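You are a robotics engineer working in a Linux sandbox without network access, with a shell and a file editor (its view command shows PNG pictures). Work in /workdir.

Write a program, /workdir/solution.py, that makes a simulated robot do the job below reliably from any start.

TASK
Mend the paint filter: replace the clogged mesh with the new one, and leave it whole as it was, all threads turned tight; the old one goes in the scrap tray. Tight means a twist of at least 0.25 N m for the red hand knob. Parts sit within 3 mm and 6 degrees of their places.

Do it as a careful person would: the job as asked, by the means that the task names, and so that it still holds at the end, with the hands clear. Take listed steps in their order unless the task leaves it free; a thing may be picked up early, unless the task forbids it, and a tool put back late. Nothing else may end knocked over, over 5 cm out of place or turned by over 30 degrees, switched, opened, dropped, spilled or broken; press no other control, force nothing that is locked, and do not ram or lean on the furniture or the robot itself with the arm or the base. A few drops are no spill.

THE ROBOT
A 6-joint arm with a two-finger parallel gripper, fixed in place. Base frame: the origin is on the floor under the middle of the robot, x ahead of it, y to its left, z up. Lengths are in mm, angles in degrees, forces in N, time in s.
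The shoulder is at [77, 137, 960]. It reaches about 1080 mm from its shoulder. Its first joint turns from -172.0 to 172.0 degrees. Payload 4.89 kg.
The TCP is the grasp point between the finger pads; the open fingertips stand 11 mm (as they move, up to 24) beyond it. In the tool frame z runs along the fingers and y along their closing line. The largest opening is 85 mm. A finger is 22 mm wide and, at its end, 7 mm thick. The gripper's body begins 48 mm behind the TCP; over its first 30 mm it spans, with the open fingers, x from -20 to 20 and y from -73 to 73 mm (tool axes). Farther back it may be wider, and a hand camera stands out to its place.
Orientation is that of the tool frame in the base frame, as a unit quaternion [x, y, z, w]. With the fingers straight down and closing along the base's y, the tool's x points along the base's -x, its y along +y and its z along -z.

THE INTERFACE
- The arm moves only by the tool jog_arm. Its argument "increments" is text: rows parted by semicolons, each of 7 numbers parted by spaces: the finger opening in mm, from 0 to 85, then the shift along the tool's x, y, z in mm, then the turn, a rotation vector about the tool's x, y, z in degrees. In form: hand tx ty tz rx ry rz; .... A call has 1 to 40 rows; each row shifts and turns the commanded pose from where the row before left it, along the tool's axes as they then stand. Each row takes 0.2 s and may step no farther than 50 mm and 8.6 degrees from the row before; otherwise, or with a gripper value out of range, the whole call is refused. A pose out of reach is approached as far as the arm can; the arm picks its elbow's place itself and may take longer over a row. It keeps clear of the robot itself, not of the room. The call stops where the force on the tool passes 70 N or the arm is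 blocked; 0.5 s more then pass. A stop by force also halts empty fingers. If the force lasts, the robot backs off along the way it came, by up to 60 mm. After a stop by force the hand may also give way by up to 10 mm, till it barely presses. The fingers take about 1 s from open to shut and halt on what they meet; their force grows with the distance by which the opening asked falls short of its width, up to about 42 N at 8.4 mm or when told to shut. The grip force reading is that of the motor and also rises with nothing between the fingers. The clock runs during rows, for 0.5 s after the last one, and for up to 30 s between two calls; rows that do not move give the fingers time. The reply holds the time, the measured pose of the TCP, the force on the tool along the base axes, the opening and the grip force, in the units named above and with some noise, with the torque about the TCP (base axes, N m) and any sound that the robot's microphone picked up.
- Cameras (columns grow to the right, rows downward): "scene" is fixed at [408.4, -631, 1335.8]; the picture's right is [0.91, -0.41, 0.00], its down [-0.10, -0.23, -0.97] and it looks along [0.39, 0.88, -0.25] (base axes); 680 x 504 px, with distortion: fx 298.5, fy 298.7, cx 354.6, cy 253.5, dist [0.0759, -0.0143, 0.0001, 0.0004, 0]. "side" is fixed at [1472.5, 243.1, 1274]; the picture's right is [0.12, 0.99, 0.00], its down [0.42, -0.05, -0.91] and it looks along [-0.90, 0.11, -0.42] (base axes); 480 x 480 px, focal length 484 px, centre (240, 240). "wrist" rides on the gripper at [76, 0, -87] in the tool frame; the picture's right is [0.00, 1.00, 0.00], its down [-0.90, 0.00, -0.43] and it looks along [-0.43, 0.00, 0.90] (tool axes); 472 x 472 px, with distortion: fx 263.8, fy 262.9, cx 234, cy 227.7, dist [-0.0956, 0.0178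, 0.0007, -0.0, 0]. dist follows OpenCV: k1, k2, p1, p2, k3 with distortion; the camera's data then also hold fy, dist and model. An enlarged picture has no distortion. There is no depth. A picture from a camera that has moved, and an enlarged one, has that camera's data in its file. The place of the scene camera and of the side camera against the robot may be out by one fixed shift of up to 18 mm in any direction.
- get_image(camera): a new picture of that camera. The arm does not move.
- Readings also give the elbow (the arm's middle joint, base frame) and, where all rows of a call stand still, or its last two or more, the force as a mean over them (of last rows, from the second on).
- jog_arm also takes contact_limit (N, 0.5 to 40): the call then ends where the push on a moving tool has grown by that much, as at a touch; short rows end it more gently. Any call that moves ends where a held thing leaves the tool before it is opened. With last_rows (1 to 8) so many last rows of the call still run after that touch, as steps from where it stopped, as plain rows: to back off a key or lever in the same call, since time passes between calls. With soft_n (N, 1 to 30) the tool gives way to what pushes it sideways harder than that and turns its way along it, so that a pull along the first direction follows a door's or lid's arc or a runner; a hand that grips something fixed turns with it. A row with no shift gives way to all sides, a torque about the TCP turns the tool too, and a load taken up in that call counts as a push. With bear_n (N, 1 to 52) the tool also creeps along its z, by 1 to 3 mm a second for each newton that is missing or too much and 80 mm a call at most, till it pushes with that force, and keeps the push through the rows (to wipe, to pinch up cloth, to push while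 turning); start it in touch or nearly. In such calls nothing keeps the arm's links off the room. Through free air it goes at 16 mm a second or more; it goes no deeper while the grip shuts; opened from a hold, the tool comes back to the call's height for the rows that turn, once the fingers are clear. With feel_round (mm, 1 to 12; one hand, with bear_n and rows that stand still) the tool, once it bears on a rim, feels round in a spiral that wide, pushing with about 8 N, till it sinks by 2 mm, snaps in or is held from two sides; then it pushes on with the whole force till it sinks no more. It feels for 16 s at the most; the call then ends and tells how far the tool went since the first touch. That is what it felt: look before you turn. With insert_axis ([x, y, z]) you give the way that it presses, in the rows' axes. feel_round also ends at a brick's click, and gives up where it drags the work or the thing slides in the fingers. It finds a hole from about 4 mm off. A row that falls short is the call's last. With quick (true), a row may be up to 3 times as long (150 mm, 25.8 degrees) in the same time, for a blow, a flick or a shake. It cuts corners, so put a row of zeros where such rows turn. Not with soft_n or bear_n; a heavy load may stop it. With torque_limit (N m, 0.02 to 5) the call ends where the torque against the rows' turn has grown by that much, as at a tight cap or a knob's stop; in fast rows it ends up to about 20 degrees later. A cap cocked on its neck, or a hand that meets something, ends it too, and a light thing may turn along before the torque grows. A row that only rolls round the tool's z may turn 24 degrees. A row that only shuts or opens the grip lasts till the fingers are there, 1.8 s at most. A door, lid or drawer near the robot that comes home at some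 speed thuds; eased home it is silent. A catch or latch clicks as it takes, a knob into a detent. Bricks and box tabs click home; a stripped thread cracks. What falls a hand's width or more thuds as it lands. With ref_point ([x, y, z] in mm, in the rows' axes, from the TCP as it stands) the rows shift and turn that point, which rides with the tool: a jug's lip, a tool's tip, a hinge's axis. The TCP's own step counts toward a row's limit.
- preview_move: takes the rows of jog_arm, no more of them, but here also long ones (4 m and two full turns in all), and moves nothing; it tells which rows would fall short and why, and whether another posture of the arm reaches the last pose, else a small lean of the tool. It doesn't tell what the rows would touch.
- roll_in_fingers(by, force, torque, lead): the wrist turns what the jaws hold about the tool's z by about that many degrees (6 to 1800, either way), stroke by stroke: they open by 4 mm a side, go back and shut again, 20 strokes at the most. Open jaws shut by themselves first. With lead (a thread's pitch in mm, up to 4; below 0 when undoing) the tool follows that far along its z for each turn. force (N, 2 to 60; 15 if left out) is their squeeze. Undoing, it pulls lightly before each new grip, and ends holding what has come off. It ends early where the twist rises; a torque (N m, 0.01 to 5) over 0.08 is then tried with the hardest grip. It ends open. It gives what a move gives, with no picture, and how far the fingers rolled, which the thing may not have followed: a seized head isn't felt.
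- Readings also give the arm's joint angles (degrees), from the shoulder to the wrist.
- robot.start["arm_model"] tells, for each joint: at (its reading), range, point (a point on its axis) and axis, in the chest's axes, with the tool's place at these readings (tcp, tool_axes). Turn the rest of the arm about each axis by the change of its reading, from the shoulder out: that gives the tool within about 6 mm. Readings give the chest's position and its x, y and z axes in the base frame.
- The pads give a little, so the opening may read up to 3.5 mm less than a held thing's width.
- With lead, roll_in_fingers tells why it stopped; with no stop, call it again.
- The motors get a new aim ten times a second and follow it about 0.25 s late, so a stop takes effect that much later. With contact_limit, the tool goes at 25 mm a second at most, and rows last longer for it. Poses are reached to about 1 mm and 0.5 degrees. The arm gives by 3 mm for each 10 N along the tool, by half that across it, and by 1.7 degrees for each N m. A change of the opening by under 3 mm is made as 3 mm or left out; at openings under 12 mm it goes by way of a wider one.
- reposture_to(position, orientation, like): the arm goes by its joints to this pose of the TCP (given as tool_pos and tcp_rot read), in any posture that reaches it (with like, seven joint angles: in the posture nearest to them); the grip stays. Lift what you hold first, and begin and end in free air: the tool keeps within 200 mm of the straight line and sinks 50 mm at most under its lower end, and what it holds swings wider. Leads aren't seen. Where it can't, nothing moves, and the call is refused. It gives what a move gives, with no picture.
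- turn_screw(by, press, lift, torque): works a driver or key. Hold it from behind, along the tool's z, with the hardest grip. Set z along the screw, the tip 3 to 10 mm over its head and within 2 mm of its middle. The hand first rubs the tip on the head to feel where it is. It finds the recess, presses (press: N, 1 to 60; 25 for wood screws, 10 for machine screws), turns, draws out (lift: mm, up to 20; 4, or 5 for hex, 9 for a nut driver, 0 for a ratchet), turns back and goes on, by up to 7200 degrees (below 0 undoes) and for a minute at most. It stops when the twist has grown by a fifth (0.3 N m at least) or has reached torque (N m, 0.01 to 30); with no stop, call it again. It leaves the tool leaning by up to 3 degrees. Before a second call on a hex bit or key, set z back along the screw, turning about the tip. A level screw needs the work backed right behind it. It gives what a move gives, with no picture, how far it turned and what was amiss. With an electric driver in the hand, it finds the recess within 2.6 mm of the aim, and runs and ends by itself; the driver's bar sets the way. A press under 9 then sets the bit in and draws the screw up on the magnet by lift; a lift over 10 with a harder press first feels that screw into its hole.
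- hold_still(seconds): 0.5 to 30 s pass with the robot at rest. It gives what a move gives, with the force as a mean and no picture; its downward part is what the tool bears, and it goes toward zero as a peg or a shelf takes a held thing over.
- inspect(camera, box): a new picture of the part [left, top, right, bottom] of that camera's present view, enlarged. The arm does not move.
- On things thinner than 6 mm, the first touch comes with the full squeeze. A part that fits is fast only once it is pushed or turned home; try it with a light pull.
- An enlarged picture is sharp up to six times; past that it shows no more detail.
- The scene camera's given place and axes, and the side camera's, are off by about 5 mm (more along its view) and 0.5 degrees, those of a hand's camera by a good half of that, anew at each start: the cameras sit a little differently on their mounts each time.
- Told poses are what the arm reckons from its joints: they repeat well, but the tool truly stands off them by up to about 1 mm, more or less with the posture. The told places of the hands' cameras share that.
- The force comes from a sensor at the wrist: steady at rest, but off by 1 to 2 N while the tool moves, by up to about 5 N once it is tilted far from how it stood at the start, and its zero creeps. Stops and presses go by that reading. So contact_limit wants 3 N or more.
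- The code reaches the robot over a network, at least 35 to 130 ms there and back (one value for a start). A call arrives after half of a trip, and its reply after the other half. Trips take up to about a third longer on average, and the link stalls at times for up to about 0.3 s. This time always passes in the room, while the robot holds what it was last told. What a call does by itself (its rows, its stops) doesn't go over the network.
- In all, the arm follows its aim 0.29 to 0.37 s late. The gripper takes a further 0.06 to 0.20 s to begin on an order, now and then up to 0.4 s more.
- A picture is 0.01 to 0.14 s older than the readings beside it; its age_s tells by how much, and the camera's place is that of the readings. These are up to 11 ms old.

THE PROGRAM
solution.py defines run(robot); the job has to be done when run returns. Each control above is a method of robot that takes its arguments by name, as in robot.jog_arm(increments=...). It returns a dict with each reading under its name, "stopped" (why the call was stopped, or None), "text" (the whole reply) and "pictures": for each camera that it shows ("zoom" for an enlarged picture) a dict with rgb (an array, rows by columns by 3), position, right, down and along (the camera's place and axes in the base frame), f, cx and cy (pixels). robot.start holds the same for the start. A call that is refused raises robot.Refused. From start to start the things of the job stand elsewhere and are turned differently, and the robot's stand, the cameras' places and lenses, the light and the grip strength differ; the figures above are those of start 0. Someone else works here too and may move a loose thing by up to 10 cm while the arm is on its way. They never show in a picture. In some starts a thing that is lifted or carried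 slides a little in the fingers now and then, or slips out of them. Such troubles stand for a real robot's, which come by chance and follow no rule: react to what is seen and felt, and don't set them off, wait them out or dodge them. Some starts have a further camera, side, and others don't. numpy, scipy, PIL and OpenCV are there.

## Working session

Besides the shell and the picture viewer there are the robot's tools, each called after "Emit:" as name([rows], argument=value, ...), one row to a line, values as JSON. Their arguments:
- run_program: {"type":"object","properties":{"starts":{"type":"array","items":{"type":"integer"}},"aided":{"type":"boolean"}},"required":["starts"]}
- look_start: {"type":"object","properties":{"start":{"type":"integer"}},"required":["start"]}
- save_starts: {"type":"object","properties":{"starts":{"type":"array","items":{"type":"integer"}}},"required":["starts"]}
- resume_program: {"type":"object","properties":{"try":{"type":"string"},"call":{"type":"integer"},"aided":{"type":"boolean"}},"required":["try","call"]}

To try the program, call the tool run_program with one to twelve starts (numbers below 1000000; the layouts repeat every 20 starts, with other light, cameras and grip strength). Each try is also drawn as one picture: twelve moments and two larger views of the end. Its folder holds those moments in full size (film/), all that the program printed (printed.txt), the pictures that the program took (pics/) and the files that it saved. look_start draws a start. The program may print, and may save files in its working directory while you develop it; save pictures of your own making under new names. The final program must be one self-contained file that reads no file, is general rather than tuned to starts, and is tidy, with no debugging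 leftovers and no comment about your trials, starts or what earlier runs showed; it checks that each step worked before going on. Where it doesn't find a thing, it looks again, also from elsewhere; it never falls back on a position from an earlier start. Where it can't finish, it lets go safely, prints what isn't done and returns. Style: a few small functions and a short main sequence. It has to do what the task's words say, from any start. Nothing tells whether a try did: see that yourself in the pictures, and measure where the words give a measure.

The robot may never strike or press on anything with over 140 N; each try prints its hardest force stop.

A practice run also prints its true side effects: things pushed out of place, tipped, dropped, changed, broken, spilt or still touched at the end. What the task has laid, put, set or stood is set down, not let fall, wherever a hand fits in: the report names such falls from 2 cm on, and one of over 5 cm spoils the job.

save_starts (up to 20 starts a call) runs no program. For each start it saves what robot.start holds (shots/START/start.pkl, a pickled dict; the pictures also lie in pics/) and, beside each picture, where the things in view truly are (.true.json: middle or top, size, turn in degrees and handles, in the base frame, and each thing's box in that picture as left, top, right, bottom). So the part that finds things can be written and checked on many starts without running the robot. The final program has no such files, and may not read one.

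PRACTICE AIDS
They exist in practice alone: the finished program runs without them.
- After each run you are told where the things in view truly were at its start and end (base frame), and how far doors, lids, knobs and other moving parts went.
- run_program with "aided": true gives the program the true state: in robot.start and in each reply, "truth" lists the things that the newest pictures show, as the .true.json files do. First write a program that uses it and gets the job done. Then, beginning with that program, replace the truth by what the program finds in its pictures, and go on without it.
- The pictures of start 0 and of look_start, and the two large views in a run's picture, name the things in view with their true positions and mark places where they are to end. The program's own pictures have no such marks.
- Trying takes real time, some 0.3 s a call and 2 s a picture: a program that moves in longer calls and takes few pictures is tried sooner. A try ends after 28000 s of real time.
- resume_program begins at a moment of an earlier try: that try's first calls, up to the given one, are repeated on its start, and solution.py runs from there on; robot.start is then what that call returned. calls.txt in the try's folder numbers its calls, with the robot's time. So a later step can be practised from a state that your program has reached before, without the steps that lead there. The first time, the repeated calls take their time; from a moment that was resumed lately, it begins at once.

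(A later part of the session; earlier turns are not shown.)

```bash
cd /workdir; cat runs/012_start8/printed.txt runs/012_start17/printed.txt; cut -c1-190 runs/012_start17/log.txt | sed -n 1,110p
```

```text
2 2s place_filter/find_knob [ 464.8  -64.4 1180.1] tilt 0.2 j6 -28.3 F [-0.1 -0.2  0.1] T 0.01 w 85.3  
3 5s place_filter/find_knob [ 510.6  260.3 1179.9] tilt 0.2 j6 -14.7 F [-0.2 -0.5  0.3] T 0.04 w 85.3  
5    SEE red knob ok [609.9 425.7 872.6] off [-3.4 -3.1 19. ] turn [-0.5  0.2 -0.2] sc 0.58 q 0.93 err [-0.1  0.6 -4.4]
6 8s place_filter [ 610.2  425.5 1042.7] tilt 0.2 j6 -0.1 F [-0.2 -0.3  0.2] T 0.02 w 85.3  
7    SEE red knob ok [609.6 426.7 873.3] off [-0.3  1.   0.7] turn [-0.4  0.6 -0. ] sc 0.51 q 0.87 err [-0.5  1.7 -3.7]
8 10s place_filter [609.5 426.6 983. ] tilt 0.1 j6 0.1 F [0.2 0.  0.3] T 0.0 w 85.3  
9    SEE red knob ok [609.8 427.2 872.8] off [ 0.1  0.4 -0.5] turn [-0.4  0.4 -0. ] sc 0.54 q 0.87 err [-0.3  2.1 -4.2]
10 16s place_filter [609.7 426.6 982.9] tilt 0.1 j6 129.9 F [-0.2 -0.3  0.4] T 0.02 w 85.3  
11    SEE red knob ok [609.9 423.6 872.5] off [ 0.2 -3.5 -0.3] turn [ 0.6 -0.   0.1] sc 0.60 q 0.89 err [-0.1 -1.2 -4.5]
12 18s place_filter [609.6 423.2 927.5] tilt 0.1 j6 129.6 F [ 0.  -0.2  0.1] T 0.02 w 85.3  
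13    SEE red knob ok [609.9 423.1 872.8] off [-0.  -0.5  0.3] turn [0.6 0.  0.1] sc 0.63 q 0.88 err [-0.1 -1.7 -4.2]
14 28s place_filter [610.5 423.2 927.9] tilt 0.2 j6 -130.5 F [-0.1  0.   0.3] T -0.01 w 85.3  
15    SEE red knob ok [606.9 424.4 872.7] off [-3.1  1.3 -0.1] turn [-0.1 -0.8 -0.4] sc 0.57 q 0.87 err [-3.  -0.6 -4.3]
16 33s place_filter [606.9 424.3 927.4] tilt 0.2 j6 -0.2 F [-0.3 -0.2  0. ] T 0.01 w 85.3  
17    SEE red knob ok [609.5 427.2 873. ] off [2.6 2.8 0.3] turn [-0.3  0.4 -0.2] sc 0.55 q 0.89 err [-0.6  2.1 -4. ]
18 36s place_filter/feel_height/set_fingers [606.9 424.3 927.4] tilt 0.2 j6 -0.2 F [-0.4 -0.2  0.4] T 0.02 w 0.0  
19 38s place_filter/feel_height [608.3 425.2 909.8] tilt 0.2 j6 -0.2 F [-0.2 -0.1  0.8] T 0.04 w 0.0  
20 42s place_filter/feel_height/rise [608.5 425.  899.8] tilt 0.1 j6 -0.2 F [-0.3 -0.1  0.9] T 0.03 w 0.0 stopped in row 18: the force on the tool changed by as much  
21 44s place_filter/feel_height/rise [608.5 425.2 960. ] tilt 0.2 j6 -0.2 F [-0.2  0.2  0. ] T 0.0 w 0.0  
22 46s place_filter/feel_height/set_fingers [608.5 425.2 960. ] tilt 0.2 j6 -0.2 F [0.1 0.1 0. ] T 0.0 w 85.3  
   CAL [608.9 425.2 875.1] [-1.85, -0.71, -2.69, -0.1, 0.13, 0.1]
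23 53s survey/fly [ 759.2  435.4 1092. ] tilt 2.6 j6 -161.0 F [-0.2  0.1  0.6] T 0.03 w 85.3  
25 57s survey/fly [ 631.5  405.3 1093.1] tilt 0.2 j6 -114.7 F [0.2 0.  0.1] T 0.02 w 85.3  
27 60s survey/fly [ 619.9  275.7 1092.8] tilt 0.0 j6 -80.3 F [-0.1  0.7  0.3] T 0.03 w 85.3  
29 65s survey/fly [ 589.8  402.7 1093.3] tilt 0.2 j6 -23.7 F [-0.5 -0.3  0.1] T 0.01 w 85.3  
31 68s survey/fly [ 459.5  414.5 1093.6] tilt 0.1 j6 28.2 F [ 0.4 -0.1  0.4] T 0.02 w 85.3  
33 72s survey/fly [ 586.1  444.6 1093.1] tilt 0.1 j6 69.5 F [-0.2  0.2  0.1] T 0.0 w 85.3  
35 76s survey/fly [ 597.1  574.4 1092.5] tilt 0.1 j6 122.4 F [-0.3 -0.2  0.3] T 0.01 w 85.3  
37 79s survey/fly [ 628.   448.5 1093.1] tilt 0.4 j6 158.1 F [-0.1  0.   0.3] T 0.01 w 85.3  
   places scrap tray [(0.51, [771.0, 522.0]), (0.28, [899.0, 517.0]), (0.2, [640.0, 525.0]), (0.18, [478.0, 419.0]), (0.18, [633.0, 435.0]), (0.18, [515.0, 800.0])]
39 88s pick_out/look_at/fly [ 726.3  469.1 1092.5] tilt 0.2 j6 156.1 F [ 0.3 -0.3  0.3] T 0.0 w 85.3  
40    SEE scrap tray ok [771.5 522.5 756.7] off [ 0.9  0.8 -6.4] turn [ 0.4 -0.6 -9.3] sc 0.63 q 0.90 err [-0.4  0.6 -8.3]
   places new mesh [(0.38, [406.0, 376.0]), (0.19, [818.0, 711.0]), (0.14, [622.0, 772.0]), (0.12, [737.0, 702.0]), (0.12, [756.0, 722.0]), (0.11, [718.0, 734.0])]
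41 95s pick_out/look_at/fly [ 405.2  374.8 1092.8] tilt 0.2 j6 162.5 F [0.4 0.6 0.6] T 0.02 w 85.3  
42    SEE new mesh ok [405.2 376.5 782.9] off [-0.5  0.5 -0.2] turn [ 0.2 -0.1 -0.2] sc 0.56 q 0.87 err [ 0.2  0.6 -2.1]
## Done: find the filter, the tray and the new mesh
   PLAN red knob [608.9 425.2 884.1] roll 27 tilt 0 gap 71
43 97s pick/reach_for/set_fingers [ 405.4  374.9 1092.9] tilt 0.1 j6 162.5 F [0.4 0.1 0.5] T 0.01 w 54.5  
44 104s pick/reach_for/travel/fly [ 608.6  425.  1092.5] tilt 0.2 j6 27.1 F [-0.6 -0.2  0.5] T 0.04 w 54.5  
45 106s pick/reach_for/travel [608.8 425.8 918.2] tilt 0.2 j6 27.1 F [0.4 0.1 0.3] T 0.04 w 54.5  
46    SEE red knob ok [608.9 425.2 875.2] off [0.  0.  0.1] turn [-0.   0.2 -0.1] sc 0.57 q 0.92 err [-1.1  0.2 -1.8]
47 108s pick/reach_for [609.  425.8 908. ] tilt 0.2 j6 26.6 F [0.1 0.1 0.7] T 0.04 w 54.5  
48 110s pick/reach_for [608.9 425.9 884.2] tilt 0.2 j6 26.6 F [0.2 0.1 0.6] T 0.03 w 54.5  
49    SEE red knob ok [608.9 425.1 875.3] off [ 0.  -0.1  0.1] turn [ 0.   0.3 -0.1] sc 0.56 q 0.90 err [-1.1  0.1 -1.7]
50 112s pick/unscrew/regrip_knob/set_fingers [608.9 425.9 884.2] tilt 0.2 j6 26.6 F [0.1 0.1 0.6] T 0.03 w 54.5  
51    SEE red knob ok [608.9 425.1 875.3] off [ 0.  0. -0.] turn [ 0.   0.3 -0.1] sc 0.55 q 0.90 err [-1.1  0.1 -1.7]
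52 115s pick/unscrew/regrip_knob/spin [608.9 425.9 884.2] tilt 0.2 j6 146.8 F [0.1 0.3 0.7] T 0.02 w 54.5  
53 116s pick/unscrew/regrip_knob [609.  425.9 884.1] tilt 0.2 j6 146.8 F [0.3 0.1 0.8] T 0.03 w 54.5  
54 117s pick/unscrew/regrip_knob/close_on/set_fingers [609.6 425.7 884.1] tilt 0.1 j6 146.8 F [ 2.3 -0.7  0.9] T 0.02 w 36.8  
55 120s pick/unscrew/turn_knob/spin [609.6 425.7 884.1] tilt 0.1 j6 134.7 F [ 3.8 -0.5  0.4] T -0.03 w 36.8  
56 124s pick/unscrew/turn_knob/spin [609.4 425.8 885.2] tilt 0.2 j6 -170.2 F [0.8 0.  0.7] T 0.05 w 36.8  
57 125s pick/unscrew/regrip_knob/set_fingers [609.4 425.8 885.2] tilt 0.2 j6 -170.2 F [ 0.3 -0.1  0.6] T 0.01 w 54.5  
58    SEE red knob ok [608.4 424.9 876. ] off [-0.1 -0.9 -0.4] turn [  0.3  -0.3 -43.1] sc 0.53 q 0.87 err [-1.5 -0.  -2. ]
59 129s pick/unscrew/regrip_knob/spin [609.2 425.7 885.2] tilt 0.1 j6 129.7 F [0.  0.  0.5] T 0.03 w 54.5  
60 131s pick/unscrew/regrip_knob [609.2 425.7 885.2] tilt 0.1 j6 129.7 F [0.1 0.  0.5] T 0.02 w 54.5  
61 132s pick/unscrew/regrip_knob/close_on/set_fingers [609.2 424.8 885.5] tilt 0.0 j6 129.6 F [ 2.  -0.3  0.9] T 0.02 w 36.4  
62 135s pick/unscrew/turn_knob/spin [609.5 424.7 885.5] tilt 0.0 j6 117.9 F [ 3.5 -0.1  2.5] T -0.05 w 36.4  
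63 138s pick/unscrew/turn_knob/spin [608.4 425.6 886.8] tilt 0.2 j6 -170.1 F [1.  2.5 0.8] T 0.0 w 36.8  
64 140s pick/unscrew/regrip_knob/set_fingers [608.4 425.7 886.8] tilt 0.2 j6 -170.1 F [-0.2  0.1  0.3] T 0.0 w 54.5  
65    SEE red knob ok [608.4 425.  877.1] off [ 0.3 -1.4 -0.1] turn [   0.4   -0.1 -103.4] sc 0.54 q 0.82 err [-1.5  0.1 -1.9]
66 144s pick/unscrew/regrip_knob/spin [608.6 425.5 886.6] tilt 0.2 j6 130.0 F [ 0.3 -0.1  0.4] T 0.0 w 54.5  
67 145s pick/unscrew/regrip_knob [608.6 425.5 886.6] tilt 0.2 j6 130.0 F [0.3 0.2 0.2] T 0.01 w 54.5  
68 147s pick/unscrew/regrip_knob/close_on/set_fingers [609.6 425.1 886.9] tilt 0.0 j6 130.0 F [ 3.2 -0.4  2. ] T 0.02 w 36.4  
69 149s pick/unscrew/turn_knob/spin [609.8 425.1 886.9] tilt 0.0 j6 118.2 F [3.4 0.1 2.4] T -0.05 w 36.4  
70 153s pick/unscrew/turn_knob/spin [608.8 425.8 887.8] tilt 0.1 j6 -170.4 F [1.4 3.2 0.5] T -0.02 w 36.4  
71 154s pick/unscrew/regrip_knob/set_fingers [609.  425.  887.6] tilt 0.0 j6 -170.0 F [0.1 0.1 0.8] T 0.0 w 54.5  
72    SEE red knob ok [608.3 425.  878. ] off [ 0.1 -1.8  0. ] turn [   0.6    0.1 -163.1] sc 0.54 q 0.83 err [-1.6  0.  -1.9]
73 159s pick/unscrew/regrip_knob/spin [609.2 424.8 887.5] tilt 0.2 j6 129.6 F [-0.1  0.1  0.3] T 0.0 w 54.5  
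74 160s pick/unscrew/regrip_knob [608.9 424.9 886.5] tilt 0.2 j6 129.6 F [ 0.  -0.1  0.2] T 0.02 w 54.5  
75 162s pick/unscrew/regrip_knob/close_on/set_fingers [609.3 424.8 886.8] tilt 0.2 j6 129.6 F [ 3.5 -0.3  0. ] T 0.04 w 36.8  
76 164s pick/unscrew/turn_knob/spin [609.5 424.8 886.7] tilt 0.4 j6 118.0 F [3.5 0.2 0.5] T -0.03 w 36.8  
77 168s pick/unscrew/turn_knob/spin [608.6 425.7 887.8] tilt 0.1 j6 -170.0 F [1.7 2.5 0.6] T -0.03 w 36.8  
78 169s pick/unscrew/regrip_knob/set_fingers [608.6 424.6 888. ] tilt 0.1 j6 -170.0 F [ 0.2 -0.2  0.3] T 0.03 w 54.5  
79    SEE red knob ok [608.4 425.  878.9] off [ 0.1 -1.7 -0.2] turn [ -0.3  -0.3 136.5] sc 0.53 q 0.84 err [-1.6  0.1 -2.1]
80 173s pick/unscrew/regrip_knob/spin [608.6 425.2 888.4] tilt 0.2 j6 130.2 F [0.1 0.1 0.2] T 0.01 w 54.5  
81 175s pick/unscrew/regrip_knob [608.6 425.2 888.4] tilt 0.2 j6 130.1 F [-0.2  0.4  0.2] T 0.01 w 54.5  
82 176s pick/unscrew/regrip_knob/close_on/set_fingers [609.8 425.2 888.4] tilt 0.3 j6 130.1 F [ 2.2 -0.1  0.8] T 0.02 w 36.8  
83 178s pick/unscrew/turn_knob/spin [610.  425.2 888.5] tilt 0.3 j6 118.1 F [4.  0.1 0.1] T -0.02 w 36.8  
84 182s pick/unscrew/turn_knob/spin [609.  425.8 889.6] tilt 0.0 j6 -170.3 F [1.8 3.6 0.2] T 0.0 w 36.8  
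85 184s pick/unscrew/regrip_knob/set_fingers [609.  425.9 889.6] tilt 0.1 j6 -170.3 F [-0.3  0.2  0.3] T -0.01 w 54.5  
86    SEE red knob ok [608.4 424.8 880.1] off [ 0.3 -2.3  0. ] turn [-0.2 -0.4 76.9] sc 0.54 q 0.82 err [-1.5 -0.2 -1.9]
87 188s pick/unscrew/regrip_knob/spin [608.9 424.9 889.2] tilt 0.2 j6 129.8 F [0.5 0.1 0.3] T 0.01 w 54.5  
88 190s pick/unscrew/regrip_knob [608.8 424.9 889.2] tilt 0.2 j6 129.8 F [0.1 0.3 0.3] T 0.01 w 54.5  
89 192s pick/unscrew/regrip_knob/close_on/set_fingers [609.4 424.6 889.6] tilt 0.1 j6 129.7 F [ 4.1 -0.4  0.6] T 0.0 w 36.4  
90 194s pick/unscrew/turn_knob/spin [609.8 424.6 889.5] tilt 0.1 j6 117.9 F [3.4 0.1 2.2] T -0.02 w 36.4  
91 198s pick/unscrew/turn_knob/spin [608.5 425.6 890.9] tilt 0.3 j6 -170.1 F [0.8 0.7 0.7] T -0.01 w 36.4  
92 199s pick/unscrew/rise [608.5 425.6 890.9] tilt 0.3 j6 -170.1 F [ 2.2  3.8 -9.8] T 0.03 w 36.4  
93 201s pick/unscrew/rise [608.5 425.6 890.9] tilt 0.3 j6 -170.1 F [ 0.1  3.2 -2.2] T 0.02 w 36.4  
94 202s pick/unscrew/regrip_knob/set_fingers [608.5 425.6 890.9] tilt 0.3 j6 -170.1 F [0.4 0.1 0.3] T 0.01 w 54.5  
95    SEE red knob ok [608.5 425.  881.4] off [ 0.3 -1.5 -0. ] turn [ 0.1 -0.5 16.7] sc 0.53 q 0.83 err [-1.5  0.1 -1.6]
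96 207s pick/unscrew/regrip_knob/spin [608.5 425.1 890.7] tilt 0.1 j6 130.0 F [0.2 0.  0.5] T -0.02 w 54.5  
97 208s pick/unscrew/regrip_knob [608.5 425.1 890.7] tilt 0.1 j6 129.9 F [ 0.4 -0.1  0.4] T 0.0 w 54.5  
98 209s pick/unscrew/regrip_knob/close_on/set_fingers [609.3 424.8 891.1] tilt 0.3 j6 129.9 F [ 2.7 -0.5  0.8] T -0.02 w 36.8  
99 212s pick/unscrew/turn_knob/spin [609.6 424.7 891.1] tilt 0.3 j6 118.0 F [3.9 0.  0.4] T -0.02 w 36.8  
100 215s pick/unscrew/turn_knob/spin [608.6 425.4 891.9] tilt 0.2 j6 -170.0 F [2.8 3.4 1. ] T -0.02 w 36.8  
101 217s pick/unscrew/rise [608.6 425.4 891.9] tilt 0.2 j6 -170.0 F [ 4.7  4.4 -7.3] T -0.02 w 36.8  
102 219s pick/unscrew/rise [608.6 425.4 891.9] tilt 0.2 j6 -170.0 F [2.9 3.3 0.7] T -0.04 w 36.8  
103 220s pick/unscrew/regrip_knob/set_fingers [608.6 425.5 891.9] tilt 0.2 j6 -170.0 F [0.1 0.  0.7] T 0.01 w 54.5  
104    SEE red knob ok [608.4 425.  882.4] off [ 0.  -1.3  0.1] turn [  0.2  -0.3 -43.3] sc 0.54 q 0.82 err [-1.6 -0.  -1.6]
105 225s pick/unscrew/regrip_knob/spin [608.3 424.5 892.1] tilt 0.3 j6 130.0 F [0.2 0.4 0.2] T 0.04 w 54.5  
106 226s pick/unscrew/regrip_knob [608.3 424.5 892.2] tilt 0.3 j6 129.9 F [-0.2  0.3  0. ] T 0.03 w 54.5  
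107 228s pick/unscrew/regrip_knob/close_on/set_fingers [609.5 425.2 892.5] tilt 0.6 j6 129.9 F [2.1 1.9 0.5] T 0.01 w 36.4  
108 230s pick/unscrew/turn_knob/spin [609.7 425.2 892.6] tilt 0.4 j6 118.1 F [4.1 0.  0.4] T -0.03 w 36.4  
109 234s pick/unscrew/turn_knob/spin [609.  425.2 892.8] tilt 0.3 j6 -170.3 F [1.6 2.9 0.1] T 0.03 w 36.4  
110 235s pick/unscrew/rise [608.5 425.4 897.1] tilt 0.2 j6 -169.9 F [ 0.3  0.2 -0.4] T 0.02 w 36.4  
111 237s pick/unscrew/rise [608.9 425.4 892.6] tilt 0.3 j6 -169.9 F [0.9 0.7 0.4] T 0.03 w 36.4  
112 239s pick/rise [608.8 425.1 914.5] tilt 0.2 j6 -169.9 F [ 0.4 -0.1 -0.1] T 0.0 w 36.4  
113    SEE red knob ok [608.3 424.1 904.1] off [ 0.2 -1.7 -0.4] turn [   0.6    0.  -103.4] sc 0.50 q 0.90 err [-1.6  0.2 -1.9]
   HOLD [-0.8  0.8 10.4] axis [-0.3  0.3]
   PLAN red knob [564.2 544.  767.5] roll -23 tilt 0 gap 31
```

```bash
cd /workdir && cut -c1-170 runs/012_start17/log.txt | sed -n '111,$p' | grep -v "set_fingers\|/travel" | awk 'NR<=22 || /PLAN|HOLD|##|slide|set_down|NONE|places/ || NR>250' | sed 's/pick\/reach_for/rf/; s/tilt 0\.[0-9] //; s/stopped in row/STOP/; s/the force on the tool changed by as.*//' | cut -c1-140 | head -230
```

```text
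116    SEE red knob ok [562.6 542.9 782.9] off [-1.  -2.5  0.2] turn [  0.1  -0.3 119.8] sc 0.47 q 0.89 err [-1.4 -0.1 -2.1]
   HOLD [ 1.9  0.4 10.2] axis [-0.1  0.5]
117 252s park/set_down [565.5 546.2 772.8] j6 -23.4 F [0.1 0.2 0.6] T 0.02 w 36.4  
118 254s park/set_down/rise [564.6 546.4 767.4] j6 -23.4 F [-0.2  0.3  0.5] T 0.02 w 36.4 STOP 10: 
121 259s let_go [564.5 546.5 812. ] j6 -23.2 F [-0.2 -0.1 -0.2] T -0.01 w 72.4  
122 261s locate/look_at/fly [566.7 550.3 828.2] j6 -23.0 F [-0.3 -0.2  0.3] T -0.01 w 72.4  
123    SEE red knob ok [563.3 545.4 757.3] off [0.1 0.3 0.1] turn [ -0.2   0.4 119.9] sc 0.59 q 0.91 err [-1.7  0.3 -1.7]
## Done: take off the red knob
   PLAN brass collar [608.9 425.2 866.1] roll -3 tilt 0 gap 71
127    SEE brass collar ok [608.7 425.1 851.1] off [-0.2 -0.1  0. ] turn [-0.1 -0.1 -0.2] sc 0.56 q 0.75 err [-1.3  0.1 -1.9]
128 270s rf [608.6 425.6 884.5] j6 -3.3 F [0.1 0.1 0.8] T 0.02 w 45.6  
129 272s rf [608.4 425.6 866.6] j6 -3.3 F [-0.2  0.2  0.7] T 0.03 w 45.6  
130    SEE brass collar ok [608.9 425.3 851.3] off [0.2 0.2 0.2] turn [-0.  -0.1 -0.2] sc 0.51 q 0.74 err [-1.1  0.3 -1.7]
132 277s pick/rise [608.6 425.4 906.6] j6 -3.3 F [-0.2 -0.1 -0.3] T 0.0 w 26.7  
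133    SEE brass collar ok [609.  425.3 891.3] off [-0.   0.2  0.1] turn [ 0.1  0.2 -0.2] sc 0.57 q 0.93 err [-1.1  0.3 -1.7]
   HOLD [-0.2 -0.2 15.3] axis [-0.2 -0.3]
   PLAN brass collar [759.2 395.5 760.4] roll 110 tilt 0 gap 28
136    SEE brass collar ok [758.3 392.7 769.8] off [-0.8 -1.9  0.1] turn [   0.2   -0.1 -120.1] sc 0.70 q 0.97 err [-1.7 -0.2 -2.2]
   HOLD [-2.1 -1.  15.2] axis [-0.2 -0.3]
137 288s park/set_down [759.6 396.9 765.6] j6 109.8 F [0.4 0.1 0.1] T 0.0 w 26.7  
138 290s park/set_down/rise [759.9 397.2 760.5] j6 109.8 F [0.4 0.  0.7] T 0.02 w 26.7 STOP 9: 
141 295s let_go [760.  397.2 805.7] j6 109.8 F [-0.2 -0.3  0. ] T -0.01 w 62.9  
## Done: take off the brass collar
   PLAN housing [608.9 425.2 838.1] roll -3 tilt 0 gap 45
   HOLD [-0.1 -0.1 -1.2] axis [-0.1  0.1]
   PLAN housing [623.8 320.3 805.9] roll 48 tilt 0 gap 32
   HOLD [-0.8 -1.3 -1. ] axis [-0.1  0. ]
157 328s park/set_down [624.2 321.9 811.4] j6 48.0 F [ 0.4 -0.3 -0.9] T 0.01 w 47.2  
158 330s park/set_down/rise [624.1 322.  806. ] j6 48.1 F [0.  0.1 0.3] T 0.02 w 47.2 STOP 9: 
## Done: take off the housing
   PLAN pressure ring [608.9 425.2 842.1] roll -3 tilt 0 gap 46
   HOLD [-0.7 -0.2 11.1] axis [-0.1 -0. ]
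   PLAN pressure ring [473.4 530.7 760.2] roll 71 tilt 0 gap 35
   HOLD [-1.5 -1.3 11.5] axis [-0.3 -0.2]
177 364s park/set_down [473.4 531.9 766.2] j6 70.8 F [ 0.1 -0.5  0.2] T 0.02 w 28.0  
178 366s park/set_down/rise [473.4 532.  760.8] j6 70.8 F [0.1 0.  0.8] T 0.01 w 28.0 STOP 8: 
## Done: take off the pressure ring
   PLAN clogged mesh [608.9 425.2 825.1] roll -3 tilt 0 gap 35
   HOLD [-0.6 -0.5 10.3] axis [-0.2  0.1]
   PLAN clogged mesh [770.7 522.6 791.1] roll -3 tilt 0 gap 10
   HOLD [-0.4 -0.5 10.3] axis [-0.3  0.1]
197 401s scrap/set_down [770.6 522.6 797.3] j6 -2.4 F [0.  0.2 0.4] T 0.02 w 30.0 STOP 8: 
## Done: scrap the clogged mesh
   PLAN new mesh [408.4 374.6 792.5] roll -123 tilt 12 gap 0
   PLAN new mesh [412.2 374.6 791.3] roll -143 tilt 24 gap 17
   HOLD [-3.1  1.1 11.7] axis [-23.3   0.1]
   PLAN new mesh [602.8 420.5 824.5] roll -4 tilt 24 gap 30
   HOLD [-0.9 -0.3 10.4] axis [-23.3   0. ]
235 489s slide_on [604.3 422.8 930.2] tilt 23.9 j6 -3.1 F [ 0.7 -0.8 -0.4] T 0.1 w 29.5  
236 490s slide_on [604.3 422.7 930.2] tilt 23.9 j6 -3.1 F [ 0.3 -1.  -0.2] T 0.1 w 29.5  
237 498s slide_on/slide_down/rise [604.9 423.  824.9] tilt 23.9 j6 -3.1 F [-0.1 -1.   0.4] T 0.07 w 29.5 STOP 38: 
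## Done: fit the new mesh
   PLAN pressure ring [474.  530.  760.4] roll -5 tilt 0 gap 30
   HOLD [ 0.4  0.2 11. ] axis [ 0.1 -0.2]
   PLAN pressure ring [609.4 425.3 842.1] roll -3 tilt 0 gap 46
   HOLD [ 0.3 -0.4 10.7] axis [ 0.2 -0.2]
256 529s slide_on [608.4 426.3 897.7] j6 -2.9 F [ 0.2 -0.3  0.6] T 0.01 w 26.7  
257 530s slide_on [609.1 425.2 897.7] j6 -3.0 F [-0.4 -0.2  0.2] T 0.01 w 26.7  
258 536s slide_on/slide_down/rise [609.4 425.3 842.3] j6 -3.0 F [-1.3 -0.8  4.6] T -0.01 w 26.7  
## Done: fit the pressure ring
   PLAN housing [624.  320.7 806.1] roll -27 tilt 1 gap 32
   HOLD [-0.3  0.3 -0.9] axis [0.  0.1]
   PLAN housing [608.8 424.7 838.2] roll -3 tilt 0 gap 45
   HOLD [-0.8 -0.2 -0.9] axis [0.1 0. ]
277 565s slide_on [609.1 424.8 943.9] j6 -3.4 F [ 0.2 -0.4 -0.7] T 0.01 w 46.8  
278 566s slide_on [608.  424.7 943.7] j6 -3.4 F [ 0.1 -0.5 -0.8] T 0.01 w 46.8  
279 575s slide_on/slide_down/rise [608.1 425.1 838. ] j6 -3.3 F [-0.1 -0.1  3.3] T -0.01 w 46.8  
## Done: fit the housing
   PLAN brass collar [759.1 394.7 760.1] roll 80 tilt 0 gap 28
   HOLD [-0.4 -1.5 15.8] axis [-0.  -0.1]
   PLAN brass collar [607.8 426.3 866.9] roll -3 tilt 0 gap 75
   HOLD [ 1.1 -0.  15.7] axis [0.1 0.1]
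298 607s slide_on [609.7 426.  898.7] j6 -3.4 F [-0.2  0.1  0.1] T 0.03 w 26.7  
299 608s slide_on [609.7 426.  898.7] j6 -3.4 F [0.  0.2 0.3] T 0.04 w 26.7  
300 612s slide_on/slide_down/rise [610.1 425.2 866.8] j6 -3.5 F [-1.1 -0.3  5.6] T 0.0 w 26.7  
## Done: fit the brass collar
   PLAN red knob [563.3 545.4 766.3] roll -23 tilt 0 gap 40
   HOLD [0.3 0.5 8.6] axis [-0.1 -0.3]
   PLAN red knob [609.2 424.7 891. ] roll 27 tilt 0 gap 87
   HOLD [ 0.2 -0.9  8.7] axis [-0.1 -0.5]
319 643s slide_on [608.7 426.5 903.7] j6 26.8 F [ 0.1 -0.5  0.2] T 0.02 w 36.8  
320 644s slide_on [608.7 426.5 903.7] j6 26.8 F [ 0.2 -0.5  0.1] T 0.02 w 36.8  
321 646s slide_on/slide_down/rise [608.9 426.1 891.2] j6 26.8 F [0.3 0.6 0.8] T 0.03 w 36.8 STOP 7: 
## Done: fit the red knob
   PLAN red knob [609.  425.1 891.5] roll 27 tilt 0 gap 87
419 830s mean_twist [609.7 426.8 883.1] j6 -58.6 F [10.2 -0.5  0.3] T 0.1 w 36.8  
420 832s turn_knob/spin [609.6 427.  883.1] j6 -56.9 F [4.8 0.1 0.7] T 0.52 w 37.2  
421 833s mean_twist [609.6 427.  883.1] j6 -56.7 F [6.5 1.  0.1] T 0.35 w 37.2  
422 834s mean_twist [609.5 427.  883.1] j6 -56.6 F [10.2 -1.2  0.4] T 0.11 w 37.2  
423 835s mean_twist [609.5 427.  883.1] j6 -56.6 F [10.  -1.2  0.2] T 0.11 w 37.2  
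424 837s turn_knob/spin [609.5 427.  883.1] j6 -55.0 F [ 9.7 -0.9  0.5] T 0.31 w 37.2  
425 838s turn_knob/spin [609.6 427.1 883.1] j6 -53.9 F [11.1 -1.4  0.2] T 0.33 w 37.2  
426 840s turn_knob/spin [609.6 427.  883.1] j6 -52.9 F [ 9.5 -0.9  0.2] T 0.32 w 37.2  
427 841s turn_knob/spin [609.7 427.1 883.2] j6 -51.9 F [ 8.6 -0.7  0.4] T 0.47 w 37.2  
428 842s mean_twist [609.7 427.2 883.2] j6 -51.6 F [6.5 0.1 0.3] T 0.48 w 37.2  
429 843s mean_twist [609.7 427.1 883.3] j6 -51.6 F [4.2 0.8 0.2] T 0.64 w 37.2  
430 844s mean_twist [609.6 427.1 883.2] j6 -51.5 F [3.6 0.7 0.2] T 0.54 w 37.2  
432    SEE red knob ok [608.7 425.2 875. ] off [ 0.2 -1.9  0.2] turn [-0.3 -0.  20.8] sc 0.53 q 0.87 err [-1.3  0.2 -2. ]
## Done: tighten the knob
434 849s _run_module_as_main/_run_code/let_go [608.6 426.5 928.5] j6 -51.1 F [0.2 0.3 0.4] T 0.0 w 71.5  
435 851s _run_code [ 608.9  426.5 1028.6] j6 -51.1 F [0.3 0.2 0.3] T -0.02 w 71.5  
```

```bash
cd /workdir && ls && cat build.sh && wc -l src/*.py && sed -n 1,420p src/core.py
```

```text
aided1.py
build.sh
data.py
explib.py
mk.sh
montage.py
pics
runs
shots
solution.py
src
start0
tmp
#!/bin/bash
cd /workdir; if [ "$1" = final ]; then cp src/core.py solution.py; else cat src/core.py src/debug.py > solution.py; fi
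python3 -c "import ast;ast.parse(open('solution.py').read())"
  965 src/core.py
   57 src/debug.py
  161 src/v1.py
 1183 total
"""Mend the paint filter: take its stack apart, swap the mesh and build it up again.

Lengths are in mm and angles in degrees. A pose is a 4 x 4 matrix in the base frame. The pose
of a part lies in the middle of its top face, with z up along its bore.
"""
from dataclasses import dataclass, replace
from typing import Callable

import cv2
import numpy as np
from numpy.linalg import inv, norm
from scipy.ndimage import distance_transform_edt
from scipy.optimize import least_squares
from scipy.spatial.transform import Rotation


# ---------------------------------------------------------------- the things of the job

@dataclass(frozen=True, eq=False)
class Part:
    name: str
    radius: float
    height: float
    top_colour: Callable               # tests on a tint: redness, yellowness, lightness
    side_colour: Callable = lambda red, yellow, light: True
    face: tuple = ()                   # radius and depth of each circle seen from above
    bands: tuple = ()                  # depth of each circle round its side
    period: float = 0                  # turn after which it looks the same; 0 if it is round
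    width: float = 0                   # between the pads
    pinch: float = 0                   # depth under its top at which the pads take it
    seat: float = 0                    # height of its top over the table, on the rod


KNOB = Part('red knob', 20.5, 24, lambda red, yellow, light: red > .45,
            face=((4.3, 0),), period=60, width=36, pinch=9, seat=142)
COLLAR = Part('brass collar', 13.5, 12, lambda red, yellow, light: red < .4 and yellow > .05,
              lambda red, yellow, light: yellow > .15,
              face=((13.5, 0), (6, 0), (4.5, 1.5)), bands=(12,), width=27, pinch=3, seat=118)
HOUSING = Part('housing', 24, 74, lambda red, yellow, light: red < .4 and yellow > -.1,
               face=((23.8, 0), (4.5, 0)), bands=(74,), width=48, pinch=19, seat=106)
RING = Part('pressure ring', 14, 16, lambda red, yellow, light: abs(red) < .1 and yellow < .13,
            lambda red, yellow, light: yellow < .2,
            face=((14, 0), (6.5, 0), (4.5, 2)), bands=(16,), width=28, pinch=7, seat=98)
NEW_MESH = Part('new mesh', 15, 50, lambda red, yellow, light: yellow < -.06,
                lambda red, yellow, light: red < .35,
                face=((15, 1), (14, 0), (7.5, 0), (4.5, 3)), bands=(9, 49), width=30, pinch=8, seat=82)
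OLD_MESH = replace(NEW_MESH, name='clogged mesh', side_colour=lambda red, yellow, light: red > .35)
TRAY = Part('scrap tray', 83, 30, lambda red, yellow, light: red > 0 and light < 4.8,
            period=180, width=170)

TRAY_HALF, TRAY_FLOOR = np.array([63.5, 53.5]), 4
ROD_TIP, BASE_HEIGHT, BASE_RADIUS = 135, 35, 85
THREAD_PITCH, THREAD_TRAVEL = 1.25, 7.3
TIGHT = .5                             # N m, with a good margin over what the job asks
FINGERTIP, PINCH_POINT = 24.7, 18      # along the tool's z
FULL_REACH, FULL_ROLL = 800, 170
TRIES = 5
UP = np.array([0., 0., 1.])


class Mishap(Exception):
    """A move went wrong; looking again and trying anew may mend it."""


class Impasse(Exception):
    """The job cannot go on."""


# ---------------------------------------------------------------- geometry

def frame(position=(0, 0, 0), turn=(0, 0, 0)):
    pose = np.eye(4)
    pose[:3, :3] = Rotation.from_rotvec(np.radians(turn)).as_matrix()
    pose[:3, 3] = position
    return pose


def turn_of(pose):
    return np.degrees(Rotation.from_matrix(pose[:3, :3]).as_rotvec())


def yaw_of(pose):
    return np.degrees(np.arctan2(pose[1, 0], pose[0, 0]))


def apply(pose, points):
    return points @ pose[:3, :3].T + pose[:3, 3]


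def nudged(pose, shift=(0, 0, 0), turn=(0, 0, 0)):
    """The pose shifted, and turned about its own origin, along the base's axes."""
    moved = frame(turn=turn) @ pose
    moved[:3, 3] = pose[:3, 3] + shift
    return moved


def apart(a, b):
    """Level distance between two poses."""
    return norm(a[:2, 3] - b[:2, 3])


def unit(angle):
    angle = np.radians(angle)
    return np.stack([np.cos(angle), np.sin(angle), 0 * angle], -1)


def grid(*axes):
    return np.stack(np.meshgrid(*axes, indexing='ij'), -1).astype(float)


def pointing_down(position, yaw):
    """Tool pose with the fingers down and the camera looking towards that yaw."""
    return frame(position, yaw * UP) @ frame(turn=(0, 180, 0))


def hand_points(opening):
    """Points that fill the fingers, their links, the gripper's body and the camera."""
    boxes = [(-11, 11, opening / 2 + 13, -15, FINGERTIP), (-20, 20, opening / 2 + 33, -45, -15),
             (-20, 20, 72, -95, -45), (-38, 38, 38, -190, -95), (-54, 98, 16, -118, -82)]

    def span(low, high):
        return np.linspace(low, high, int((high - low) / 12) + 2)
    return np.concatenate([grid(span(x0, x1), span(-y, y), span(z0, z1)).reshape(-1, 3)
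                           for x0, x1, y, z0, z1 in boxes])


# ---------------------------------------------------------------- the parts' edges

def circle(radius, depth=0, count=64):
    angles = np.arange(count) * 360 / count
    return radius * unit(angles) - depth * UP, unit(angles + 90)


def knob_rim():
    """A round body with six bevelled lobes."""
    body, lobe = (np.linspace(-a, a, 8) for a in (14, 65))
    edges = []
    for yaw in range(0, 360, 60):
        edges.append((17 * unit(yaw + 30 + body), unit(yaw + 120 + body)))
        edges.append((16.5 * unit(yaw) + 4 * unit(yaw + lobe) - UP, unit(yaw + 90 + lobe)))
    return edges


def tray_rim():
    edges = []
    for side in range(4):
        out, along = unit(90 * side), unit(90 * side + 90)
        spread = np.linspace(-1, 1, 24)[:, None] * (TRAY_HALF[1 - side % 2] - 10)
        edges.append((TRAY_HALF[side % 2] * out + spread * along, np.tile(along, (24, 1))))
    return edges


def side_band(part, depth, eye):
    """The arc of a circle round the part's side that faces the eye, all in the part's frame."""
    points, tangents = circle(part.radius, depth)
    facing = ((eye - points) * np.cross(tangents, UP)).sum(1) > .08 * norm(eye)
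    return points[facing], tangents[facing]


def outline(part, eye=None):
    """Points and tangents of the top face's edges, and of the side's as far as the eye sees."""
    edges = [circle(radius, depth, 64 if radius > 10 else 32) for radius, depth in part.face]
    edges += {KNOB: knob_rim, TRAY: tray_rim}.get(part, list)()
    if eye is not None:
        edges += [side_band(part, depth, eye) for depth in part.bands]
    return [np.concatenate(column) for column in zip(*edges)]


# ---------------------------------------------------------------- pictures

class View:
    """A picture of the wrist camera; mount is the camera's offset from its told place."""

    def __init__(self, picture, mount):
        self.rgb = cv2.GaussianBlur(np.asarray(picture['rgb'], np.float32), (0, 0), 1)
        self.told = frame(picture['position'])
        self.told[:3, :3] = np.transpose([picture[axis] for axis in ('right', 'down', 'along')])
        self.pose = self.told @ frame(mount[:3], mount[3:])
        self.eye = self.pose[:3, 3]
        self.focal = np.array([picture['f'], picture.get('fy') or picture['f']])
        self.centre = np.array([picture['cx'], picture['cy']])
        self.dist = np.zeros(2) if picture.get('dist') is None else picture['dist']

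    def project(self, points):
        local = (points - self.eye) @ self.pose[:3, :3]
        flat = np.clip(local[..., :2] / np.maximum(local[..., 2:], 1), -2, 2)
        r2 = (flat ** 2).sum(-1, keepdims=True)
        return flat * (1 + self.dist[0] * r2 + self.dist[1] * r2 ** 2) * self.focal + self.centre

    def ray(self, pixel):
        """The ray through a pixel, of unit depth."""
        flat = (pixel - self.centre) / self.focal
        return self.pose[:3, :3] @ np.r_[flat / (1 + self.dist[0] * flat @ flat), 1]

    def colours(self, points):
        return sample(self.rgb, self.project(points))


def sample(image, pixels):
    values = cv2.remap(image, np.float32(pixels).reshape(-1, pixels.shape[-2], 2), None,
                       cv2.INTER_LINEAR, borderMode=cv2.BORDER_REPLICATE)
    return values.reshape(pixels.shape[:-1] + image.shape[2:])


def tint(rgb):
    """Redness, yellowness and lightness, as logarithms."""
    red, green, blue = np.moveaxis(np.log(rgb + 4), -1, 0)
    return np.stack([red - green, green - blue, (red + green + blue) / 3], -1)


def has_colours(view, part, pose):
    top = circle(min(.75 * part.radius, .4 * part.radius + 7))[0]
    side = side_band(part, .4 * part.height, apply(inv(pose), view.eye))[0]
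    return all(test(*tint(np.median(view.colours(apply(pose, points)), 0)))
               for test, points in ((part.top_colour, top), (part.side_colour, side))
               if len(points))


def bare_wood(view, wood):
    """Mask of the large patches that have the table's tint."""
    alike = (abs(tint(view.rgb) - wood) < (.075, .1, .45)).all(-1)
    alike = cv2.morphologyEx(np.uint8(alike), cv2.MORPH_OPEN, np.ones((5, 5)))
    _, labels, stats, _ = cv2.connectedComponentsWithStats(alike)
    mask = np.float32(alike & (stats[labels, cv2.CC_STAT_AREA] > 1500))
    mask[[0, -1]] = mask[:, [0, -1]] = 0
    return mask


def red_blobs(view):
    """Poses that a knob would have to make the round red patches of a picture, largest first."""
    red = np.uint8(KNOB.top_colour(*np.moveaxis(tint(view.rgb), -1, 0)))
    _, _, stats, centres = cv2.connectedComponentsWithStats(red)
    return [frame(view.eye + view.ray(centre) * view.focal[0] * 19 / np.sqrt(area / np.pi))
            for (_, _, w, h, area), centre in sorted(zip(stats[1:], centres[1:]),
                                                     key=lambda blob: -blob[0][4])
            if area > 120 and area > .4 * max(w, h) ** 2]


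def grain(view, plane, count, step):
    """Which way and how clearly the picture's edges run, on a square of cells in a plane."""
    across = np.arange(-count, count + 1) * step
    image = view.colours(apply(plane, grid(across, across, [0])[:, :, 0]))
    gx, gy = (cv2.Sobel(image, -1, *order, scale=1 / 8) for order in ((0, 1), (1, 0)))
    xx, yy, xy = (gx * gx).sum(2), (gy * gy).sum(2), (gx * gy).sum(2)
    tensor = cv2.GaussianBlur(np.dstack([xx - yy, 2 * xy, xx + yy]), (0, 0), .8)
    around = cv2.GaussianBlur(xx + yy, (0, 0), 3)[..., None]
    return tensor[..., :2] / (tensor[..., 2:] + around + 3)


def likeness(field, part, yaw, step):
    """For each cell, how well the grain runs along the edges of a top face centred there."""
    points, tangents = outline(part)
    level = points[:, 2] >= -1
    points, tangents = (apply(frame(turn=yaw * UP), a[level]) for a in (points, tangents))
    size = int(part.radius / step) + 1
    kernel = np.zeros((2 * size + 1, 2 * size + 1, 2), np.float32)
    tx, ty, _ = tangents.T
    np.add.at(kernel, tuple(np.rint(points[:, :2] / step).astype(int).T + size),
              np.c_[ty * ty - tx * tx, -2 * tx * ty] / len(points))
    return sum(cv2.filter2D(field[..., k], -1, kernel[..., k], borderType=cv2.BORDER_CONSTANT)
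               for k in range(2))


def best_places(views, part, plane, reach, step, most=1):
    """Scores and poses of the best matches of the part's top face in a plane."""
    rim, count = int(part.radius / step) + 1, int(reach / step)
    field = np.mean([grain(view, plane, count + rim, step) for view in views], 0)
    yaws = np.arange(-part.period / 2, part.period / 2, 150 / part.radius) if part.period else [0]
    scores = np.array([likeness(field, part, yaw, step)[rim:-rim, rim:-rim] for yaw in yaws])
    places = []
    for _ in range(most):
        k, i, j = np.unravel_index(scores.argmax(), scores.shape)
        offset = frame(((i - count) * step, (j - count) * step, 0), yaws[k] * UP)
        places.append((scores[k, i, j], plane @ offset))
        scores[:, max(i - rim, 0):i + rim, max(j - rim, 0):j + rim] = -1
    return places


def nearest_edges(view, points, tangents, reach):
    """Where the picture has an edge across each point, within so many pixels."""
    at = view.project(points)
    along = view.project(points + .1 * tangents) - at
    along /= norm(along, axis=1, keepdims=True) + 1e-9
    across = along[:, ::-1] * (1, -1)
    steps = np.arange(-reach - 2, reach + 3)
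    lines = at[:, None] + steps[:, None] * across[:, None]
    profile = np.mean([sample(view.rgb, lines + k * along[:, None]) for k in (-2, 0, 2)], 0)
    slope = norm(profile[:, 2:] - profile[:, :-2], axis=2)
    before, peak, after = slope[:, :-2], slope[:, 1:-1], slope[:, 2:]
    merit = (peak >= before) * (peak > after) * (peak > 3) * np.sqrt(peak)
    best = np.arange(len(at)), (merit * np.exp(-(steps[2:-2] / reach) ** 2)).argmax(1)
    bend = np.minimum(before + after - 2 * peak, -1e-6)
    shift = steps[2:-2][best[1]] + ((before - after) / (2 * bend))[best]
    return at + shift[:, None] * across, across, merit[best] > 0


def refine(view, part, pose):
    """Draw the part's outline onto the picture's edges; gives how well it meets them, and where."""
    slack = np.array([10, 10, 10, 5, 5, 10 if part.period else .01])
    for reach in (10, 7, 5, 4, 4):
        points, tangents = outline(part, apply(inv(pose), view.eye))
        off_pads = abs(points @ pose[:3, :3].T @ view.pose[:3, 0]) < part.width / 2 - .8
        points, tangents = points[off_pads], tangents[off_pads] @ pose[:3, :3].T
        edges, across, found = nearest_edges(view, apply(pose, points), tangents, reach)

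        def changed(change):
            return pose @ frame(*np.split(change * slack, 2))

        def gaps(change):
            seen = view.project(apply(changed(change), points))
            return np.where(found, ((seen - edges) * across).sum(1), 99)
        change = least_squares(lambda c: np.r_[gaps(c), 2 * c], np.zeros(6), loss='cauchy',
                               f_scale=reach / 5, max_nfev=12).x
        share, pose = np.mean(np.exp(-(gaps(change) / 1.2) ** 2)), changed(change)
    return share, pose


def measure(view, part, guess, depth=10):
    """The part's pose near a guess, or None if the picture does not show it there."""
    sight = guess[:3, 3] - view.eye
    count = int(np.ceil(depth / (.025 * norm(sight))))
    planes = [nudged(guess, .025 * k * sight) for k in range(-count, count + 1)]
    places = sorted((best_places([view], part, plane, 10, part.radius / 40)[0] for plane in planes),
                    key=lambda place: -place[0])
    score = places[0][0]
    share, pose = max((refine(view, part, rough) for _, rough in places[:3]),
                      key=lambda fit: fit[0])
    return pose if score > .15 and share > .38 and has_colours(view, part, pose) else None


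class Camera:
    def __init__(self, arm):
        self.arm, self.mount = arm, np.zeros(6)
        self.lens = self.wide()
        self.lens_at = arm.pose

    def wide(self):
        return View(self.arm.robot.get_image(camera='wrist')['pictures']['wrist'], self.mount)

    def zoom(self, part, pose):
        """An enlarged picture of the place where the part is expected."""
        middle = apply(self.lens_at @ inv(self.arm.pose) @ pose, -part.height / 2 * UP)
        span = np.hypot(part.radius, part.height / 2) + 14
        size = np.array(self.lens.rgb.shape[1::-1])
        half = np.clip(self.lens.focal * span / norm(middle - self.lens.eye), 30, size / 2)
        centre = np.clip(self.lens.project(middle), half, size - half)
        box = [int(edge) for edge in np.r_[centre - half, centre + half]]
        return View(self.arm.robot.inspect(camera='wrist', box=box)['pictures']['zoom'], self.mount)

    def examine(self, part, guess, depth=10):
        return measure(self.zoom(part, guess), part, guess, depth)

    def calibrate(self, sightings, height):
        """Find the mount from sightings of one point of known height; gives that point."""
        def misfit(x):
            seen = [apply(view.told @ frame(x[2:5], x[5:]) @ inv(view.pose), point)
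                    for view, point in sightings]
            return np.r_[np.ravel(seen - np.r_[x[:2], height]) / .25, x[2:5] / 4, x[5:] / .3]
        solved = least_squares(misfit, np.r_[sightings[0][1][:2], np.zeros(6)]).x
        self.mount = solved[2:]
        return np.r_[solved[:2], height]


# ---------------------------------------------------------------- the arm

class Arm:
    """Moves the tool by poses. The aim is the commanded pose that the rows build on."""

    def __init__(self, robot):
        self.robot, self.opening = robot, 85
        self.shoulder = np.add(robot.start['chest position'], (60, 0, 0))
        self.read(robot.start)
        self.aim = self.pose

    def read(self, reply):
        self.pose = frame(reply['tool_pos'])
        self.pose[:3, :3] = Rotation.from_quat(reply['tcp_rot']).as_matrix()
        self.lift, self.twist = reply['ft_force'][2], reply['wrist_torque'][2]
        self.width, self.stopped = reply['gripper_width'], reply['stopped']

    def heading(self, point):
        """Yaw of the arm's plane when its wrist is over a point."""
        x, y, _ = point - self.shoulder
        return np.degrees(np.arctan2(y, x) - np.arcsin(133 / max(np.hypot(x, y), 133)))

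    def wrist(self, pose):
        """Centres of the three wrist joints, from the tool inwards."""
        last = apply(pose, -242 * UP)
        across = unit(self.heading(last) + 90)
        out = np.cross(pose[:3, 2], across)
        middle = last - 100 * out / norm(out)
        return np.array([last, middle, middle - 133 * across])

    def roll(self, pose):
        """Angle of the last joint."""
        x, y, _ = apply(inv(pose), self.wrist(pose)[1])
        return np.degrees(np.arctan2(-y, x))

    def within_reach(self, pose):
        return norm(self.wrist(pose)[2] - self.shoulder) < FULL_REACH

    def leaned(self, pose, angle):
        """The pose with the fingers leaning away from the robot."""
        return nudged(pose, turn=angle * unit(self.heading(pose[:3, 3]) - 90))

    def rolled(self, pose, roll):
        return pose @ frame(turn=(roll - self.roll(pose)) * UP)

    def eased(self, pose):
        """The pose leaned and rolled just enough for the arm to reach it."""
        leaning = [self.leaned(pose, angle) for angle in range(0, 46, 3)]
        pose = next(filter(self.within_reach, leaning), leaning[-1])
        return self.rolled(pose, np.clip(self.roll(pose), -FULL_ROLL, FULL_ROLL))

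    def path(self, start, end, step=40):
        """Poses on a straight line, rolling the way that the last joint allows."""
        rolls = self.roll(start), self.roll(end)
        swing = np.degrees(np.cross(start[:3, 2], end[:3, 2]))
        sweep = abs(self.heading(end[:3, 3]) - self.heading(start[:3, 3]))
        shift = end[:3, 3] - start[:3, 3]
```

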